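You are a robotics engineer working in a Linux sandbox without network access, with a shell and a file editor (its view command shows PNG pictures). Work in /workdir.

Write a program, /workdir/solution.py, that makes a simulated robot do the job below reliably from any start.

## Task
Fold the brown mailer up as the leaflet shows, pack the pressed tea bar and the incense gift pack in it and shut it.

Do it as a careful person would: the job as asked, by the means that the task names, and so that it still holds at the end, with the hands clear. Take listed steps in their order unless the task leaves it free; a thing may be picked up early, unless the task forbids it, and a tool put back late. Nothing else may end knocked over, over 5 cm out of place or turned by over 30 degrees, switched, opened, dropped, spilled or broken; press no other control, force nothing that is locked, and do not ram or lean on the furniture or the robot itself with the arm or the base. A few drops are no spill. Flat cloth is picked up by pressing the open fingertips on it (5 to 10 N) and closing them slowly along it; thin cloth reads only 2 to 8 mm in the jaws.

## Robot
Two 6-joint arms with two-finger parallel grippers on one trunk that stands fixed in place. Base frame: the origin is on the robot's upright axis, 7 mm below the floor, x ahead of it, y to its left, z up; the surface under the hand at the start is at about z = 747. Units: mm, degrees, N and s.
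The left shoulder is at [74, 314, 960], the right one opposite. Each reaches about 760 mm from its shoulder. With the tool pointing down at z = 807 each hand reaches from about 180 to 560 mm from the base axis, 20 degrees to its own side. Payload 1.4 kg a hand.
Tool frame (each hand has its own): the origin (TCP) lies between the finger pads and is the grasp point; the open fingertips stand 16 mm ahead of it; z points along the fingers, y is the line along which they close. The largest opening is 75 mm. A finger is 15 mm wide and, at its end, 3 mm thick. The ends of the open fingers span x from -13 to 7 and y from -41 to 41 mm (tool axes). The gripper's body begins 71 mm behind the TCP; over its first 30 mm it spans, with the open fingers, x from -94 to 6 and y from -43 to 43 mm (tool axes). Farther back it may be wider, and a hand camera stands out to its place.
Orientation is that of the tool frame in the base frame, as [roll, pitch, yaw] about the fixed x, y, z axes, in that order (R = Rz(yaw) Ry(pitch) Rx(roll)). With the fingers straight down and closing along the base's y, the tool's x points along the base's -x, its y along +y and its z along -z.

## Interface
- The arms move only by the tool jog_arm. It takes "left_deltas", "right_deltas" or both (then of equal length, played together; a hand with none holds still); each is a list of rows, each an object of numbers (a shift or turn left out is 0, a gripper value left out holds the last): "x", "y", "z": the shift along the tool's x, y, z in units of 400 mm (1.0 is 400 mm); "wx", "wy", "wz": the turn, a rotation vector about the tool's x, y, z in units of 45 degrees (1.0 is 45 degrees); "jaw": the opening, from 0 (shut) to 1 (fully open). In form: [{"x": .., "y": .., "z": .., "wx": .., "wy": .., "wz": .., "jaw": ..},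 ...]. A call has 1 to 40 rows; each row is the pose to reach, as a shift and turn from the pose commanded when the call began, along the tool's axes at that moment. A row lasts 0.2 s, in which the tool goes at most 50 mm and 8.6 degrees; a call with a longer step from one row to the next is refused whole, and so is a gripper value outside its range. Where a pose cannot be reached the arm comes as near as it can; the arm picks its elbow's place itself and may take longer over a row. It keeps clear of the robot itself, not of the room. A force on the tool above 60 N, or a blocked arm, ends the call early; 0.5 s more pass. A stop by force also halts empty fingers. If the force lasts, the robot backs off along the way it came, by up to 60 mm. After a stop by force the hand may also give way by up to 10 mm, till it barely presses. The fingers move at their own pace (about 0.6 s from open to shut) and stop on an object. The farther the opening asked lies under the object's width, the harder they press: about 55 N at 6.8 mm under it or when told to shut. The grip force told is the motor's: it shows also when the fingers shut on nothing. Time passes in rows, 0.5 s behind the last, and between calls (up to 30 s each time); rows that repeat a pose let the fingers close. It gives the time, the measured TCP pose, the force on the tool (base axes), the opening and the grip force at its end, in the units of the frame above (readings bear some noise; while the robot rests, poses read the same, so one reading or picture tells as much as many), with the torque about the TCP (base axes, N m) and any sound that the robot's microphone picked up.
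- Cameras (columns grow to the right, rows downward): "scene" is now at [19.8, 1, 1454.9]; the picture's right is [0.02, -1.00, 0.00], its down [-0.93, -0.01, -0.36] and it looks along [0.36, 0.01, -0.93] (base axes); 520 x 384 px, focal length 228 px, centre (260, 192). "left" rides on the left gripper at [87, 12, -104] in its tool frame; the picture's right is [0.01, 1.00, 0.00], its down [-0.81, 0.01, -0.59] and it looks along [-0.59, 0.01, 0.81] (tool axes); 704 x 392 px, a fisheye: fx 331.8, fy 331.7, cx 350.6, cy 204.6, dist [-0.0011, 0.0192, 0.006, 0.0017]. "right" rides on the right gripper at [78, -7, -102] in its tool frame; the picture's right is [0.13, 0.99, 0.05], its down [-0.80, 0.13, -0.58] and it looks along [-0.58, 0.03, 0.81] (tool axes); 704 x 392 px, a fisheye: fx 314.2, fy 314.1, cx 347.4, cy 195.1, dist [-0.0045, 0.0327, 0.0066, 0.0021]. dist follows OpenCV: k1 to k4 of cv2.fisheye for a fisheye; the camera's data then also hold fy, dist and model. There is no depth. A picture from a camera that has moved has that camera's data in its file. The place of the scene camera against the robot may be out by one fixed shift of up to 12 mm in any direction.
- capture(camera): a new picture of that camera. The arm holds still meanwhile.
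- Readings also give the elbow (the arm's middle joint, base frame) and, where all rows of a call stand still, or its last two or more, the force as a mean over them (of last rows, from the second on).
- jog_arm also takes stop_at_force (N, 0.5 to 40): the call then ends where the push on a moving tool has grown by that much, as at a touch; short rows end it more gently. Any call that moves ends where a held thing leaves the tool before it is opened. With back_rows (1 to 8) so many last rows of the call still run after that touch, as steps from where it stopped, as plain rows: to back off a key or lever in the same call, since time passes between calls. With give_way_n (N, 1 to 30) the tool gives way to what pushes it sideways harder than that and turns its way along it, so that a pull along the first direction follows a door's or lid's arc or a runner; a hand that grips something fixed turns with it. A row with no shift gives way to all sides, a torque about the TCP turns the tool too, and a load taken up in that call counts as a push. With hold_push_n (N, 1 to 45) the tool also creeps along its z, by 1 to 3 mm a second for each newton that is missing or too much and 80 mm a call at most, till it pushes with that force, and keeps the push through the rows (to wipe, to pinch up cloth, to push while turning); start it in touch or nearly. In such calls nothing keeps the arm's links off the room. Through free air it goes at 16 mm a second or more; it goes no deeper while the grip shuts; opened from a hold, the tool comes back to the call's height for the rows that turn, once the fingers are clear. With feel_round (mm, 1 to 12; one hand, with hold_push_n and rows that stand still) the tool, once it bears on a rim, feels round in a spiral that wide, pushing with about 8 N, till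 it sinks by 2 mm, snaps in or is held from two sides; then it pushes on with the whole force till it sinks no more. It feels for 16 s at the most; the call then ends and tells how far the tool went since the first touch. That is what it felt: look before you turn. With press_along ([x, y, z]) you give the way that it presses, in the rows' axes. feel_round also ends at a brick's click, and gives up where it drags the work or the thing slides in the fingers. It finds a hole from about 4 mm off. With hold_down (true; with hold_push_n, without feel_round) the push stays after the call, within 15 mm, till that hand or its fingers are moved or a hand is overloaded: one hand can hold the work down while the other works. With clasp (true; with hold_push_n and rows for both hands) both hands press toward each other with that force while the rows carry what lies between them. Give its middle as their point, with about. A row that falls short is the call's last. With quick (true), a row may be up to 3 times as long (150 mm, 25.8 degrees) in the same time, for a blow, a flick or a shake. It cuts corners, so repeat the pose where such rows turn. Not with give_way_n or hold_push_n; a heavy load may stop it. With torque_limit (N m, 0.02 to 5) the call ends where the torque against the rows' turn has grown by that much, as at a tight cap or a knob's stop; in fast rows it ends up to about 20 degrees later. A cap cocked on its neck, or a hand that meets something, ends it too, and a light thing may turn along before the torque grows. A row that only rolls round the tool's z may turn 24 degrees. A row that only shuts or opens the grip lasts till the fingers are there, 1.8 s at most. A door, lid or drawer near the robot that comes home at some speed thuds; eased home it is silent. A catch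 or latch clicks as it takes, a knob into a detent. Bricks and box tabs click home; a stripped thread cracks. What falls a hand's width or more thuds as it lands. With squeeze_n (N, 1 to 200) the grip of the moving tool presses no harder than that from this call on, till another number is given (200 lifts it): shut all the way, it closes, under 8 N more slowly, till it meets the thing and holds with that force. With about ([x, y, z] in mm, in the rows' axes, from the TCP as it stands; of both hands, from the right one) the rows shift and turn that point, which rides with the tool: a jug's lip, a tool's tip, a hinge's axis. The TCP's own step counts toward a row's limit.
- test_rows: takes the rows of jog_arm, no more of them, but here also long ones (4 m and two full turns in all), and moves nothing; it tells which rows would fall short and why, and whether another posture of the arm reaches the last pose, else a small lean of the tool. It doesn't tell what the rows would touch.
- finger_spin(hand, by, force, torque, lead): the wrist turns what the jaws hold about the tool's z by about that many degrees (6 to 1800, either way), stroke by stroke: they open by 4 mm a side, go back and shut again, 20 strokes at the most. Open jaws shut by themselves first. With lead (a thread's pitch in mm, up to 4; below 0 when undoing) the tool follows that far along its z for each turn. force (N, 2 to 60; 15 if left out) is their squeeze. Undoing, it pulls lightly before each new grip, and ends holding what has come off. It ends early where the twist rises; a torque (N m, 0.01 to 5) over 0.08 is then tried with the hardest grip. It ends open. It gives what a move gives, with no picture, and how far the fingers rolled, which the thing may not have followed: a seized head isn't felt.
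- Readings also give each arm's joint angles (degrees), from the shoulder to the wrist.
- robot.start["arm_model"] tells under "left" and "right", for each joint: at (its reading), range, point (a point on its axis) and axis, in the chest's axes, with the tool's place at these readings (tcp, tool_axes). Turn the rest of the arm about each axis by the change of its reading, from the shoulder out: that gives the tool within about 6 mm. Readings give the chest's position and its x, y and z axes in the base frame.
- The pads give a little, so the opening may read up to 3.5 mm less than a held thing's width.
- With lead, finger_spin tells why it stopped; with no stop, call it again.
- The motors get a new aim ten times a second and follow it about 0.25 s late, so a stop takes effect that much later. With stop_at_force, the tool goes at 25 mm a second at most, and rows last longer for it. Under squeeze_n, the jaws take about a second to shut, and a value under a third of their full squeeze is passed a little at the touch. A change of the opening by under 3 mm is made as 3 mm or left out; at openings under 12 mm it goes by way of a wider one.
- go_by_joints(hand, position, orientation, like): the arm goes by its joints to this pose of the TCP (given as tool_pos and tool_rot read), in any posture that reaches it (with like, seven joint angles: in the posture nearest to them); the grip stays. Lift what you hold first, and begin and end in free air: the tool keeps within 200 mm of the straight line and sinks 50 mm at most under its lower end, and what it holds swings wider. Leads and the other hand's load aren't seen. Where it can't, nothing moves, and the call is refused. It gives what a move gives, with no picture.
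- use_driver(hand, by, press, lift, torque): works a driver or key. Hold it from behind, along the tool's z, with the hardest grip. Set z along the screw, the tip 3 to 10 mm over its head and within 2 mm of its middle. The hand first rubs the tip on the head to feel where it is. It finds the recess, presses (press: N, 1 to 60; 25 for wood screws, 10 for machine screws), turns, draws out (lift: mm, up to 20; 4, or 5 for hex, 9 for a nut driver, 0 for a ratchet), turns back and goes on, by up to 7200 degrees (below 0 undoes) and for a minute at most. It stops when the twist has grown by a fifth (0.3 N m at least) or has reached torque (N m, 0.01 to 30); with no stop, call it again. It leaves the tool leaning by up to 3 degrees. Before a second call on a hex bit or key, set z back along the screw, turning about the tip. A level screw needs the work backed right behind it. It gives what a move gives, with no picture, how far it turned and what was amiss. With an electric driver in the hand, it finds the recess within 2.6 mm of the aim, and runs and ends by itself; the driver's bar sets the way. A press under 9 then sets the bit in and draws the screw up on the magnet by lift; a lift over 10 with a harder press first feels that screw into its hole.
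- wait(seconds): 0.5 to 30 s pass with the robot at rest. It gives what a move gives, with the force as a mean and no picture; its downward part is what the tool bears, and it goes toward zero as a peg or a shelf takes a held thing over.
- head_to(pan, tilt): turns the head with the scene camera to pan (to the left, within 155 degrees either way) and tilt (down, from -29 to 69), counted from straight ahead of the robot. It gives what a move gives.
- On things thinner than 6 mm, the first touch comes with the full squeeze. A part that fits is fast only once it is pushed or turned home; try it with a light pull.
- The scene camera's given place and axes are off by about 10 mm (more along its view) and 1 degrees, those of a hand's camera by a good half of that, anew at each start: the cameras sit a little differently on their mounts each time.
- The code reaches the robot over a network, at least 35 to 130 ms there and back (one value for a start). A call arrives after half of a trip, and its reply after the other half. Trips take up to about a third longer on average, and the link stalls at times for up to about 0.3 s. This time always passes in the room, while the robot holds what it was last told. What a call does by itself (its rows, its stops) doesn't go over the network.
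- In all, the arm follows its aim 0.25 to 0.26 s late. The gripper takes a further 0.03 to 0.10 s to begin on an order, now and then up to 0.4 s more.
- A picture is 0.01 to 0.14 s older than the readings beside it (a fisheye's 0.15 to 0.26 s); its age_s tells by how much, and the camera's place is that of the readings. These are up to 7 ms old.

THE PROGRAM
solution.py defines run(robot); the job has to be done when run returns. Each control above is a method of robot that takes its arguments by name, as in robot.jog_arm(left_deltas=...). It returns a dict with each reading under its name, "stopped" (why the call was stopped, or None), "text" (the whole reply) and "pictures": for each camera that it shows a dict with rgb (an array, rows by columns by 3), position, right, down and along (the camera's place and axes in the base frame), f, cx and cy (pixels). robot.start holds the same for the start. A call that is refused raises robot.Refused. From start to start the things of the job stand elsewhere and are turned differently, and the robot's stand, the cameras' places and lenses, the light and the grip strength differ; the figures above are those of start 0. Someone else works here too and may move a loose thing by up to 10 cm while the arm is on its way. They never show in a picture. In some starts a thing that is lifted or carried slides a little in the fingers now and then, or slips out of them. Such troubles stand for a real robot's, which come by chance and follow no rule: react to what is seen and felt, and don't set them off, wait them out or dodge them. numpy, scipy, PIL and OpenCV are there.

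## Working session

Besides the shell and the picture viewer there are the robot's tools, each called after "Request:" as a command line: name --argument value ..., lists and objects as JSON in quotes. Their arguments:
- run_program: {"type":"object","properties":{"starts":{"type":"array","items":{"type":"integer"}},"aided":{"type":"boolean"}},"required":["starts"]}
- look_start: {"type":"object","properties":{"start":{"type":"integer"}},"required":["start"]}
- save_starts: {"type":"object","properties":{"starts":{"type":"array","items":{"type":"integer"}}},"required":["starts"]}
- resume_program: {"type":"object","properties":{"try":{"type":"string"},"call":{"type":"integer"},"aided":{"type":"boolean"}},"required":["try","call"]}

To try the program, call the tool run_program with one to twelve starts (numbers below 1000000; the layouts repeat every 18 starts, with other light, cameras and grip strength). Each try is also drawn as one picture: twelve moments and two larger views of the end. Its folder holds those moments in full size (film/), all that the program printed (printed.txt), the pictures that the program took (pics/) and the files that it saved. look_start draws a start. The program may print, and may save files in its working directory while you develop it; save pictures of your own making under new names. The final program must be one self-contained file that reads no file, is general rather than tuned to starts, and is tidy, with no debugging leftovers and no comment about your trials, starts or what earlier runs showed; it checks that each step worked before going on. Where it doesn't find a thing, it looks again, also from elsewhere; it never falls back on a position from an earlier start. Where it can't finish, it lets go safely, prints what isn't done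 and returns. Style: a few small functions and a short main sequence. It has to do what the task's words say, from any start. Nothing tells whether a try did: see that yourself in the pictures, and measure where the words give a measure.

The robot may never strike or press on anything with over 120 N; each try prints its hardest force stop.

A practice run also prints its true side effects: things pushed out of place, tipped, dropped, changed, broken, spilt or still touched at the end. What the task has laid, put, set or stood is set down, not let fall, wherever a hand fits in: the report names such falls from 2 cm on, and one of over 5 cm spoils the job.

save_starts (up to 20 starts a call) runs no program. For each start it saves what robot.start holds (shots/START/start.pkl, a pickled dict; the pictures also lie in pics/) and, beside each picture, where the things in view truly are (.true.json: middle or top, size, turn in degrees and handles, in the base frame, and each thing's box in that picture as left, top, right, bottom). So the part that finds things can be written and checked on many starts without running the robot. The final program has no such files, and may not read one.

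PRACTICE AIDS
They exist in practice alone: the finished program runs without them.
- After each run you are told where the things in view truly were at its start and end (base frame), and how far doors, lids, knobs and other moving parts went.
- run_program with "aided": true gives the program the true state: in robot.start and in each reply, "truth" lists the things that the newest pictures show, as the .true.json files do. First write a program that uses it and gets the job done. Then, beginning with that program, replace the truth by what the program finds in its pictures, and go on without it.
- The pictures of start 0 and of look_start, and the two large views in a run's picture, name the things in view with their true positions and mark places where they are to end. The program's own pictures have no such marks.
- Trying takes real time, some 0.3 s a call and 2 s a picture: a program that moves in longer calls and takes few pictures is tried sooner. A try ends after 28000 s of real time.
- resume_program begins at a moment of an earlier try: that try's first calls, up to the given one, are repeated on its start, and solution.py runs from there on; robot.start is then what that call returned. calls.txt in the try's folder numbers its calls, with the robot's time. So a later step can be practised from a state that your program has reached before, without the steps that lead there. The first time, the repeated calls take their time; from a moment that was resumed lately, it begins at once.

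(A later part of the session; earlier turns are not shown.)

```bash
cd /workdir && ls && wc -l src/*.py dev/*.py && cat mk
```

```text
dev
dry.py
m.py
mk
o
pics
runs
shots
solution.py
src
start0
tmp
    99 src/1_math.py
   236 src/2_arm.py
   146 src/3_mailer.py
   216 src/4_vision.py
   143 src/5_cell.py
   361 src/6_moves.py
    13 dev/e1.py
    27 dev/e10.py
    29 dev/e2.py
    22 dev/e3.py
    25 dev/e4.py
    24 dev/e5.py
    34 dev/e6.py
    36 dev/e7.py
    20 dev/e8.py
    32 dev/e9.py
    35 dev/geo.py
    89 dev/hooks.py
    94 dev/lib0.py
   104 dev/lib1.py
    26 dev/t1.py
    10 dev/t10.py
    13 dev/t11.py
    19 dev/t12.py
    29 dev/t13.py
    16 dev/t14.py
     3 dev/t15.py
    24 dev/t2.py
    20 dev/t3.py
    56 dev/t4.py
    22 dev/t5.py
    11 dev/t6.py
    14 dev/t7.py
    23 dev/t8.py
    17 dev/t9.py
  2088 total
#!/usr/bin/env python3
# mk final | mk EXP [RUNDIR STATE]
import sys,glob,base64,zlib,pickle,os
os.chdir('/workdir')
s=''.join(open(f).read() for f in sorted(glob.glob('src/*.py')))
open('tmp/core.py','w').write(s)
if sys.argv[1]=='final': s=''.join(l for l in s.splitlines(True) if '#DEV' not in l)
else:
    st=None
    if len(sys.argv)>2:
        d=glob.glob('runs/%s*'%sys.argv[2])[0];b=open(f'{d}/state_{sys.argv[3]}.pkl','rb').read();st=base64.b64encode(zlib.compress(b));print('resume',d[5:],pickle.loads(b)['n'])
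    s+=open('dev/hooks.py').read()+f'STATE = {st}\n'+open(f'dev/{sys.argv[1]}.py').read()
compile(s,'solution.py','exec');open('solution.py','w').write(s)
```

```bash
cd /workdir && cat src/1_math.py src/2_arm.py
```

```text
"""Fold a roll-end mailer from its flat blank, pack two small cartons in it and shut it.

Millimetres, degrees and newtons throughout. The mailer's own axes are u (to its right),
v (toward its lid) and z (up from the table), from the middle of its base.
"""
import itertools
import math
import re
from dataclasses import dataclass, field, replace

import cv2
import numpy as np
from scipy.optimize import least_squares
from scipy.spatial.transform import Rotation

# ---------------------------------------------------------------- geometry

X, Y, Z = np.eye(3)


class Trouble(Exception):
    """A step cannot be done, or did not work."""


def vec(*numbers):
    return np.array(numbers, float)


def norm(v):
    return np.linalg.norm(v, axis=-1)


def unit(v):
    v = np.asarray(v, float)
    return v / (norm(v)[..., None] + 1e-12)


def dot(a, b):
    return (a * b).sum(-1)


def sind(angle):
    return math.sin(math.radians(angle))


def cosd(angle):
    return math.cos(math.radians(angle))


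def atan2d(y, x):
    return math.degrees(math.atan2(y, x))


def wrap(angle, period=360):
    return (angle + period / 2) % period - period / 2


def rot(turn):
    """The matrix of a rotation vector."""
    return cv2.Rodrigues(np.radians(np.asarray(turn, float)))[0]


def turn_of(matrix):
    return Rotation.from_matrix(matrix).as_rotvec(degrees=True)


def axes(fingers, camera):
    """Tool axes from where the fingers point and the side on which the camera rides."""
    z = unit(fingers)
    x = unit(camera - z * dot(z, np.asarray(camera)))
    return np.c_[x, np.cross(z, x), z]


@dataclass(frozen=True)
class Pose:
    """A hand: the point between its fingertips, its axes, its opening, and the force
    and torque (N m, about that point) with which it pushes."""
    p: np.ndarray
    R: np.ndarray
    gap: float = 75.0
    push: np.ndarray = field(default_factory=lambda: np.zeros(6))

    def but(self, shift=0.0, **changes):
        return replace(self, p=self.p + shift, **changes)

    def pushing(self, force, point):
        return self.but(push=self.push + np.r_[force, np.cross(point - self.p, force) / 1000])

    def toward(self, other, share):
        return Pose(self.p + share * (other.p - self.p),
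                    self.R @ rot(share * turn_of(self.R.T @ other.R)),
                    self.gap + share * (other.gap - self.gap),
                    self.push + share * (other.push - self.push))

    def steps_to(self, other, shift, turn):
        return math.ceil(max(norm(other.p - self.p) / shift,
                             norm(turn_of(self.R.T @ other.R)) / turn, 1))


# ---------------------------------------------------------------- arms

TIP = 16.0
DOWN = axes(-Z, -X)
LIMITS = vec((-148, -88, 16, -88, 2, -118), (173, 118, 175, 88, 178, 118))
MOTOR_GIVE = np.degrees(1 / vec(80, 80, 80, 10, 10, 10))  # degrees per N m, shown by the readings
LINK_GIVE = vec(0, 0, 0, 0.8, 0.8, 0.8)  # degrees per N m, not shown by them
FRICTION = vec(0.25, 0.78, 0.6, 0.45, 0.47, 0.42)  # how far a motor trails its command
PLAY = vec(0.2, 0, 0, 0, 0, 0)  # how far a link trails its motor
# Likely sizes of an arm's errors: its joint zeros, and the shift and tilt of its shoulder.
ARM_DOUBT = vec(0.6, 0.6, 0.6, 2.5, 2.5, 2.5, 8, 4, 0.5, 0.6, 0.6)


class Arm:
    """One arm: its kinematics, its calibration and what it was last told."""

    def __init__(self, name, side):
        self.name, self.side = name, side
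        self.shoulder = vec(60, 300 * side, 960)
        self.errors = np.zeros(len(ARM_DOUBT))
        self.way = np.zeros(6)
        self.mount = self.aim = self.command = self.read = None
        self.adrift = False

    def chain(self, q):
        """The joints' places and axes, and the tool's place and axes."""
        side = self.side
        swing = rot(-side * q[0] * Z)
        across = swing[:, 1]
        upper = self.shoulder + 20 * swing[:, 0]
        elbow = upper + swing @ rot(q[1] * Y) @ vec(0, 0, 264)
        wrist = elbow + swing @ rot((q[1] + q[2] - 90) * Y) @ vec(245, 0, 60)
        pitch = swing @ rot((q[1] + q[2] + q[3] - 180) * Y)
        hand = wrist - 74 * pitch[:, 2]
        tool = pitch @ rot(side * (q[4] - 90) * X) @ rot(side * q[5] * Z) @ DOWN
        places = vec(self.shoulder, upper, elbow, wrist, hand, hand)
        spindles = vec(-side * Z, across, across, across, side * pitch[:, 0], -side * tool[:, 2])
        return places, spindles, hand + tool @ vec(44, 0, 166.3 + TIP), tool

    def nominal(self, q):
        return Pose(*self.chain(q)[2:])

    def solve(self, pose):
        """The nominal joint angles of a pose; out of reach, they lie outside the limits."""
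        hand = pose.p - pose.R @ vec(44, 0, 166.3 + TIP) - self.shoulder
        swing = atan2d(hand[1], hand[0])
        rest = Rotation.from_matrix(rot(-swing * Z) @ pose.R @ DOWN.T)
        pitch, lean, roll = rest.as_euler('YXZ', degrees=True)
        out, up = norm(hand[:2]) - 20 + 74 * sind(pitch), hand[2] + 74 * cosd(pitch)
        upper, fore = 264.0, 252.24
        stretch = (out ** 2 + up ** 2 - upper ** 2 - fore ** 2) / (2 * upper * fore)
        bend = math.degrees(math.acos(min(stretch, 1)))
        lift = atan2d(out, up) - atan2d(fore * sind(bend), upper + fore * cosd(bend))
        elbow = bend + 13.76 - 300 * max(stretch - 1, 0)
        return vec(-self.side * swing, lift, elbow, pitch + 180 - lift - elbow,
                   90 + self.side * lean, self.side * roll)

    def torques(self, q, push):
        """The joints' torques from the hand's weight, and those needed for a push."""
        places, spindles, tip, tool = self.chain(q)

        def of(point, force):
            return dot(spindles, np.cross(point - places, force)) / 1000
        weight = of(tip + tool @ vec(-35, 0, -111), -8.8 * Z) + of(places[4], -7.0 * Z)
        return weight, of(tip, push[:3]) + spindles @ push[3:]

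    def true_pose(self, q, way, push=np.zeros(6), errors=None):
        """Where the hand really is at these motor readings."""
        errors = self.errors if errors is None else errors
        weight, load = self.torques(q, push)
        pose = self.nominal(q + errors[:6] + LINK_GIVE * (weight - load) - PLAY * way)
        tilt = rot(vec(*errors[9:], 0))
        return Pose(self.shoulder + errors[6:9] + tilt @ (pose.p - self.shoulder), tilt @ pose.R)

    def links(self, pose):
        """The angles at which the links bring the hand really to a pose."""
        tilt = rot(vec(*self.errors[9:], 0)).T
        place = self.shoulder + tilt @ (pose.p - self.shoulder - self.errors[6:9])
        return self.solve(Pose(place, tilt @ pose.R)) - self.errors[:6]

    def margin(self, *poses):
        """How many degrees the poses leave to the nearest joint limit, or to a stretched elbow."""
        q = np.array([self.links(pose) for pose in poses])
        return min((q - LIMITS[0]).min(), (LIMITS[1] - q).min(), q[:, 2].min() - 35)

    def order(self, q, way, aim):
        """What to command so that the links come to rest at q, pushing as aimed."""
        weight, load = self.torques(q, aim.push)
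        q = q + LINK_GIVE * (load - weight) + MOTOR_GIVE * load + (FRICTION + PLAY) * way
        within = q.clip(*LIMITS)
        if abs(q - within).max() > 3:
            raise Trouble(f'the {self.name} hand cannot reach {aim.p.round()}')
        return self.nominal(within).but(gap=aim.gap)

    @property
    def pose(self):
        pose = self.true_pose(self.solve(self.read), self.way, self.aim.push)
        return pose.but(gap=self.read.gap)


def rows_for(start, orders):
    """The rows of jog_arm that lead from a commanded pose through further ones."""
    rows = []
    for order in orders:
        shift = start.R.T @ (order.p - start.p - TIP * (order.R - start.R)[:, 2])
        numbers = [*shift / 400, *turn_of(start.R.T @ order.R) / 45, np.clip(order.gap / 75, 0, 1)]
        rows.append(dict(zip(('x', 'y', 'z', 'wx', 'wy', 'wz', 'jaw'), map(float, numbers))))
    return rows


class Rig:
    """Both arms, moved along paths of true poses."""

    def __init__(self, robot):
        self.robot, self.clicks = robot, 0
        self.left, self.right = self.arms = Arm('left', 1), Arm('right', -1)
        self.note(robot.wait(seconds=0.5))
        for arm in self.arms:
            arm.command = arm.aim = arm.read

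    def note(self, reply):
        self.reply = reply
        self.clicks += reply['text'].count('click')
        for arm in self.arms:
            tool = Rotation.from_euler('xyz', reply[arm.name + '_tool_rot'], degrees=True).as_matrix()
            arm.read = Pose(reply[arm.name + '_tool_pos'] + TIP * tool[:, 2], tool,
                            reply[arm.name + '_finger_gap'])

    def wait(self, seconds):
        self.note(self.robot.wait(seconds=seconds))

    def send(self, rows, **options):
        """Command rows of {arm: pose}. Card that gives way in the jaws ends a call and slackens
        both arms; they are then brought back to their commands and go on."""
        while rows:
            fine, last = [], {arm: arm.command for arm in self.arms}
            for row in rows:
                parts = max(last[arm].steps_to(pose, 46, 8.4) for arm, pose in row.items())
                fine += [last | {arm: last[arm].toward(pose, (k + 1) / parts) for arm, pose in row.items()}
                         for k in range(parts)]
                last = last | row
            moving, done = list(rows[0]), min(len(fine), 40)
            self.note(self.robot.jog_arm(**options, **{
                arm.name + '_deltas': rows_for(arm.command, [row[arm] for row in fine[:done]]) for arm in moving}))
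            short = re.search(r'short by [1-9]', self.reply['text'])
            why = self.reply['stopped'] or ('a hand fell short' if short else '')
            for arm in self.arms:
                arm.command = arm.read.but(gap=fine[done - 1][arm].gap) if why else fine[done - 1][arm]
                arm.adrift |= bool(why)
            if 'left the tool' in why:
                row = re.search(r'row (\d+)', self.reply['text'])
                moving, done = self.arms, (int(row[1]) if row else done) - 1
            elif why:
                for arm in self.arms:
                    arm.aim = arm.pose.but(gap=arm.command.gap)
                raise Trouble(why)
            rows = [{arm: row[arm] for arm in moving} for row in fine[done:]]

    def play(self, tracks, rest=0, **options):
        """Play tracks of (link angles, aim), one pair a row."""
        orders = {arm: [] for arm in tracks}
        for arm, track in tracks.items():
            before = arm.links(arm.aim)
            for q, aim in track + track[-1:] * rest:
                arm.way, before = np.clip(arm.way + (q - before) / 0.1, -1, 1), q
                orders[arm].append(arm.order(q, arm.way, aim))
        self.send([dict(zip(orders, row)) for row in zip(*orders.values())], **options)
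        for arm, track in tracks.items():
            arm.aim = track[-1][1]

    def move(self, paths, speed=30, turn=6, **options):
        """Move hands in straight lines through their poses, at so many mm and degrees a row."""
        paths = {arm: path if isinstance(path, list) else [path] for arm, path in paths.items()}
        tracks, at = {arm: [] for arm in paths}, {arm: arm.aim for arm in paths}
        for leg in range(max(map(len, paths.values()))):
            goals = {arm: path[min(leg, len(path) - 1)] for arm, path in paths.items()}
            count = max(max(at[arm].steps_to(goal, speed, turn),
                            math.ceil(norm(goal.push - at[arm].push) / 6),
                            math.ceil(abs(goal.gap - at[arm].gap) / min(2 * speed, 25)))
                        for arm, goal in goals.items())
            for arm, goal in goals.items():
                aims = [at[arm].toward(goal, (k + 1) / count) for k in range(count)]
                tracks[arm] += [(arm.links(aim), aim) for aim in aims]
            at = goals
        self.play(tracks, **options)

    def grip(self, arm, gap, squeeze=200.0):
        """Open or shut the jaws where the hand is."""
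        self.play({arm: [(arm.links(arm.aim), arm.aim.but(gap=gap))]}, rest=4, squeeze_n=squeeze)

    def insist(self, arm, most=16.0):
        """Push harder, up to so many newtons, while something holds the hand back from its aim."""
        for _ in range(4):
            miss = arm.aim.p - arm.pose.p
            harder = arm.aim.pushing(0.3 * miss, arm.aim.p)
            if norm(miss) < 2 or norm(harder.push[:3]) > most:
                return
            self.move({arm: harder})

    def follow(self, arm, poses, most=30.0, **options):
        """Reach poses one by one, aiming up to so many mm beyond them while the hand is held back."""
        beyond = np.zeros(3)
        for pose in poses:
            for _ in range(3):
                self.move({arm: pose.but(beyond)}, **options)
                miss = pose.p - arm.pose.p
                beyond = beyond + 0.8 * miss
                beyond *= min(1, most / norm(beyond))
                say('   miss', miss @ self.box.axes, beyond @ self.box.axes) if SPY.verbose > 1 else 0  #DEV
                if norm(miss) < 4:
                    break

    def swing(self, goals, **options):
        """Move hands through free air, each joint evenly."""
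        for arm in goals:
            if arm.adrift:
                self.anchor(arm)
        ends = {arm: (arm.links(arm.aim), arm.links(goal)) for arm, goal in goals.items()}
        count = math.ceil(max(max(abs(b - a).max() / 6, 2) for a, b in ends.values()))
        self.play({arm: [(q, goals[arm]) for q in np.linspace(a, b, count + 1)[1:]]
                   for arm, (a, b) in ends.items()}, **options)

    def anchor(self, arm):
        """After a move that was cut short, give the arm a known command again."""
        pose = arm.nominal(arm.solve(arm.read).clip(LIMITS[0] + 3, LIMITS[1] - 3))
        try:
            self.note(self.robot.go_by_joints(
                hand=arm.name, position=(pose.p - TIP * pose.R[:, 2]).tolist(),
                orientation=Rotation.from_matrix(pose.R).as_euler('xyz', degrees=True).tolist(),
                like=self.reply[arm.name + '_joint angles']))
        except self.robot.Refused:
            return
        arm.command, arm.adrift = pose.but(gap=arm.aim.gap), False
        arm.aim = arm.pose.but(gap=arm.aim.gap)
```

```bash
cd /workdir && cat src/3_mailer.py src/5_cell.py
```

```text
# ---------------------------------------------------------------- the mailer

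BOARD = 3.0
MIDDLE, RADIUS = vec(0, 42, 0), 242.0  # the circle round the flat blank


def mirrored(half):
    return half + [(-u, v) for u, v in half[::-1]]


def cutting_pattern():
    """For each panel: its parent, a point on its crease, the way it extends, and its outline."""
    ear = [(94.9, 57.5), (140, 57.5), (144, 61), (144, 96.5), (119, 110), (94.9, 111.5)]
    panels = {
        'base': (None, (0, 0), (0, 1), mirrored([(98.4, -54), (98.4, 54)])),
        'front': ('base', (0, -54), (0, -1),
                  mirrored([(4, -103.8), (8.7, -108), (10, -113), (94.9, -113), (94.9, -54)])),
        'back': ('base', (0, 54), (0, 1), mirrored([(94.9, 54), (94.9, 113)])),
        'lid': ('back', (0, 113), (0, 1), mirrored([(86.8, 113), (86.8, 217.6)])),
        'tuck': ('lid', (0, 217.6), (0, 1),
                 mirrored([(82.3, 217.6), (82.3, 252), (79.7, 261), (73, 268), (64, 271)])),
    }
    for side in (1, -1):
        for name, parent, u, outline in (
                ('front ear', 'front', 94.9, [(u, -v) for u, v in ear[::-1]]),
                ('back ear', 'back', 94.9, ear),
                ('outer', 'base', 98.4, [(98.4, -55.5), (157.3, -55.5), (157.3, 55.5), (98.4, 55.5)]),
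                ('top', ('outer', side), 157.3, [(157.3, -52), (164.2, -52), (164.2, 52), (157.3, 52)]),
                ('inner', ('top', side), 164.2,
                 [(164.2, -52), (221, -48.5), (221, -39), (224, -37), (224, -20), (221, -18), (221, 18),
                  (224, 20), (224, 37), (221, 39), (221, 48.5), (164.2, 52)]),
                ('wing', 'lid', 86.8,
                 [(86.8, 116), (100, 119.5), (112, 129), (124.5, 143), (137, 162), (137, 195), (86.8, 212)])):
            panels[name, side] = (parent, (side * u, 0), (side, 0),
                                  [(side * a, b) for a, b in outline[::side]])
    return panels


PANELS = cutting_pattern()
NAMES = list(PANELS)


def panel_map():
    """A picture of the flat blank, two pixels to the millimetre, that holds each panel's number."""
    picture = np.full((1200, 1200), 255, np.uint8)
    for number, (_, _, _, outline) in enumerate(PANELS.values()):
        cv2.fillPoly(picture, [np.round(2 * vec(*outline) + 600).astype(np.int32)], number)
    return picture


def rim_samples(step=4.0):
    """Points along all rims and creases, with their directions and their panels' numbers."""
    found = []
    for number, (_, _, _, outline) in enumerate(PANELS.values()):
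        corners = np.c_[outline, np.full(len(outline), BOARD / 2)]
        for a, b in zip(corners, np.roll(corners, -1, 0)):
            count = int(norm(b - a) / step)
            found += [(a + (b - a) * (k + 0.5) / count, unit(b - a), number) for k in range(count)]
    return [np.array(column) for column in zip(*found)]


def carries(crease, panel):
    return panel is not None and (panel == crease or carries(crease, PANELS[panel][0]))


PANEL_MAP = panel_map()
RIM, RIM_WAY, RIM_PANEL = rim_samples()
CARRIED = np.array([[carries(crease, panel) for crease in NAMES] for panel in NAMES])


class Mailer:
    """Where the mailer is and how far each crease is folded; the angle of 'base' is its yaw."""

    def __init__(self, origin, yaw):
        self.origin = vec(*origin)
        self.angle = dict.fromkeys(NAMES, 0.0) | {'base': yaw}

    def folded(self, angles=()):
        other = Mailer(self.origin, 0)
        other.angle = self.angle | dict(angles)
        return other

    @property
    def axes(self):
        return rot(self.angle['base'] * Z)

    @property
    def near(self):
        """The one of its own axes that points toward the robot."""
        return rot(-90 * round(self.angle['base'] / 90) * Z) @ -X

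    def placed(self, middle, yaw):
        """The same mailer with the middle of its blank elsewhere."""
        other = self.folded({'base': yaw})
        other.origin = vec(*middle[:2], self.origin[2]) - other.axes @ MIDDLE
        return other

    def at(self, u, v, z):
        return self.origin + self.axes @ vec(u, v, z)

    def frames(self):
        """For each panel the turn and shift that take points of the flat blank into the room."""
        frames = {'base': (self.axes, self.origin)}
        for name, (parent, crease, way, _) in list(PANELS.items())[1:]:
            turn, shift = frames[parent]
            pivot, fold = vec(*crease, BOARD / 2), rot(self.angle[name] * vec(way[1], -way[0], 0))
            frames[name] = turn @ fold, shift + turn @ (pivot - fold @ pivot)
        return frames

    def on(self, panel, u, v, z=BOARD / 2):
        """Where a point of the flat blank is now, in the mailer's axes."""
        turn, shift = self.frames()[panel]
        return self.axes.T @ (shift + turn @ vec(u, v, z) - self.origin)

    def hand(self, point, tool, gap=0.0, push=(0, 0, 0), finger=None):
        """A pose given in the mailer's axes. With finger, it places the tip that lies that way."""
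        aside = 0 if finger is None else np.sign(dot(tool[:, 1], finger)) * gap / 2
        pose = Pose(self.at(*(point - aside * tool[:, 1])), self.axes @ tool, gap)
        return pose.pushing(self.axes @ vec(*push), self.at(*point))

    def depth(self, eye, rays):
        """How far along each ray the card is met first (infinite for none)."""
        nearest = np.full(rays.shape[:-1], np.inf)
        for number, (turn, shift) in enumerate(self.frames().values()):
            start, way = (eye - shift) @ turn, rays @ turn
            for face in (0, BOARD):
                far = (face - start[2]) / (way[..., 2] + 1e-9)
                cell = (2 * (start[:2] + far[..., None] * way[..., :2]) + 600.5).clip(0, 1199).astype(int)
                met = (PANEL_MAP[cell[..., 1], cell[..., 0]] == number) & (far > 0)
                nearest = np.where(met, np.minimum(nearest, far), nearest)
        return nearest

    def rims(self):
        """The rim points in the room: places, directions, panel normals, and motion per unknown."""
        turns, shifts = map(np.array, zip(*self.frames().values()))
        creases = np.array([(*panel[1], BOARD / 2) for panel in PANELS.values()])
        spindles = np.array([Z] + [(way[1], -way[0], 0) for _, _, way, _ in list(PANELS.values())[1:]])
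        pivots = shifts + np.einsum('nij,nj->ni', turns, creases)
        spindles = np.radians(np.einsum('nij,nj->ni', turns, spindles))
        turns = turns[RIM_PANEL]
        points = shifts[RIM_PANEL] + np.einsum('nij,nj->ni', turns, RIM)
        by_angle = np.cross(spindles, points[:, None] - pivots) * CARRIED[RIM_PANEL][..., None]
        motion = np.concatenate([np.tile(np.eye(3), (len(points), 1, 1)), by_angle], 1)
        return points, np.einsum('nij,nj->ni', turns, RIM_WAY), turns[:, :, 2], motion


# ---------------------------------------------------------------- seeing and calibrating

CLEAR = 960.0  # a height at which the hands pass over the table


class Cell(Rig):
    """The robot with what it knows of the table and the mailer."""

    def __init__(self, robot):
        super().__init__(robot)
        self.box = self.head = None
        self.surveys = []

    def arm_on(self, side):
        """The arm on the mailer's right (1) or left (-1), with its lid away from the robot."""
        return self.right if side > 0 else self.left

    def other(self, arm):
        return self.left if arm is self.right else self.right

    def view(self, arm=None):
        """A new picture from a hand, or from the head."""
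        name = arm.name if arm else 'scene'
        view = View(self.robot.capture(camera=name)['pictures'][name])
        if arm is None:
            view.eye, view.axes = self.head or (view.eye, view.axes)
            view.pivot, view.doubt = vec(380, 0, 740), vec(0.7, 0.7, 0.7, 0.3, 0.3, 0.1)
            view.hide(block((0, 172), (-420, 420), (830, 892)))
        elif arm.mount:
            self.place_view(view, arm, arm.pose)
        else:
            return view
        for other in self.arms:
            parts = hand_parts(other.pose) + arm_parts(other, other.pose)
            for part in parts[:3] if other is arm else parts:
                view.hide(part)
        return view

    @staticmethod
    def place_view(view, arm, pose):
        view.eye, view.axes = pose.p + pose.R @ arm.mount[0], pose.R @ arm.mount[1]
        view.pivot, view.doubt = pose.p, vec(1.5, 1.5, 1.0, 0.3, 0.3, 0.3)

    def rest_pose(self, arm):
        return Pose(vec(250, 400 * arm.side, CLEAR), DOWN)

    def park(self, *arms):
        """Take hands straight up and then out to their sides."""
        arms = arms or self.arms
        self.move({arm: arm.aim.but(Z * max(CLEAR - 60 - arm.aim.p[2], 0)) for arm in arms})
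        self.swing({arm: self.rest_pose(arm) for arm in arms}, rest=1)

    def find_blank(self):
        """Find the flat blank with the head, turning it where that fails."""
        for pan in (0, -25, 25):
            self.note(self.robot.head_to(pan=pan, tilt=62))
            view = self.view()
            self.box = find_blank(view)
            if self.box:
                fit(self.box, [view], doubts(20, 5, height=15))
                return
        raise Trouble('the flat blank is not in sight')

    def survey(self, looks):
        """Look at the flat blank from several poses, and learn the arms' and cameras' errors."""
        shots, middle = [], self.box.at(0, 30, 0)
        for arm in self.arms:
            for ahead, aside, up, fingers, camera in looks:
                flip = vec(1, arm.side, 1)
                place = vec(np.clip(middle[0] + ahead, 290, 460), middle[1] + aside * arm.side, middle[2] + up)
                pose = Pose(place, axes(flip * fingers, flip * camera))
                while arm.margin(pose) < 5 and pose.p[1] * arm.side < 250:
                    pose = pose.but(15 * arm.side * Y)
                if arm.margin(pose) >= 5:
                    self.swing({arm: pose}, rest=2)
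                    shots.append((arm, self.view(arm), arm.read, arm.way, arm.pose))
            self.park(arm)
        for arm in self.arms:
            if not arm.mount:
                self.learn_mount(arm, [shot for shot in shots if shot[0] is arm])
        sightings = []
        for arm, view, read, way, pose in shots:
            self.place_view(view, arm, pose)
            for part in hand_parts(pose)[:3]:
                view.hide(part)
            view.pivot, view.doubt = view.eye, vec(12, 12, 10, 3, 3, 3)
            if fit(self.box, [view], doubts(), (60, 45, 30, 20, 12, 8, 5, 3, 3))[0] > 70:
                tool = view.axes @ arm.mount[1].T
                tip = view.eye - tool @ arm.mount[0] - self.box.origin
                sightings.append((arm, arm.solve(read), way, Pose(tip @ self.box.axes, self.box.axes.T @ tool)))
        self.surveys.append((np.r_[self.box.origin[:2], self.box.angle['base']], sightings))
        self.calibrate()

    @staticmethod
    def learn_mount(arm, shots):
        _, first, read, _, _ = shots[0]
        view = View(first.lens | {'rgb': np.mean([shot[1].rgb for shot in shots], 0)})
        view.eye, view.axes = (view.eye - read.p) @ read.R, read.R.T @ view.axes
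        arm.mount = find_mount(view, read.gap)

    def calibrate(self):
        """Fit the arms' errors, the table's height and the blank's places to all sightings."""
        count = len(ARM_DOUBT)

        def misses(unknowns):
            errors = dict(zip(self.arms, unknowns[:2 * count].reshape(2, -1) * ARM_DOUBT))
            result = [unknowns[:2 * count]]
            for (x, y, yaw), (_, sightings) in zip(unknowns[2 * count + 1:].reshape(-1, 3), self.surveys):
                blank = Mailer((x, y, unknowns[2 * count]), yaw)
                for arm, q, way, seen in sightings:
                    pose, seen = arm.true_pose(q, way, errors=errors[arm]), blank.hand(seen.p, seen.R)
                    result += [(pose.p - seen.p + 25 * (pose.R - seen.R)[:, 2]) / vec(1.6, 1.6, 0.8),
                               turn_of(pose.R @ seen.R.T) / 0.35]
            return np.concatenate(result)
        start = np.concatenate([np.zeros(2 * count), self.box.origin[2:]] + [place for place, _ in self.surveys])
        unknowns = least_squares(misses, start, loss='soft_l1', f_scale=2.5, x_scale='jac', max_nfev=12).x
        self.misses = misses(unknowns)  #DEV
        for arm, errors in zip(self.arms, unknowns[:2 * count].reshape(2, -1) * ARM_DOUBT):
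            arm.errors = errors
            arm.aim = arm.pose.but(gap=arm.aim.gap)
        self.box = Mailer((*unknowns[-3:-1], unknowns[2 * count]), unknowns[-1])
        self.head = None
        view = self.view()
        view.pivot, view.doubt = view.eye, vec(10, 10, 14, 1, 1, 1)
        fit(self.box, [view], doubts(), (45, 30, 20, 12, 6, 4, 3))
        self.head = view.eye, view.axes


# Where the hands look at the blank from: ahead, to their own side, up; fingers and camera.
FIRST_LOOKS = (
    (-30, 130, 150, (0.1, -0.3, -1), (-1, 0, 0)),
    (0, 60, 110, (0.3, 0.2, -1), (-0.3, 1, 0)),
    (40, 30, 110, (-0.3, -0.1, -1), (-1, -1, 0)),
)
MORE_LOOKS = (
    (-40, 150, 80, (0, -1, -1), (-1, 0, 0)),
    (70, 60, 90, (0.2, -0.3, -1), (0, 1, 0)),
    (-110, -20, 80, (-0.5, -0.3, -1), (0, 1, 0)),
    (-20, -60, 80, (0, 0, -1), (-1, 0, 0)),
    (-60, 120, 80, (0.2, 0.4, -1), (-1, -1.5, 0)),
)
```

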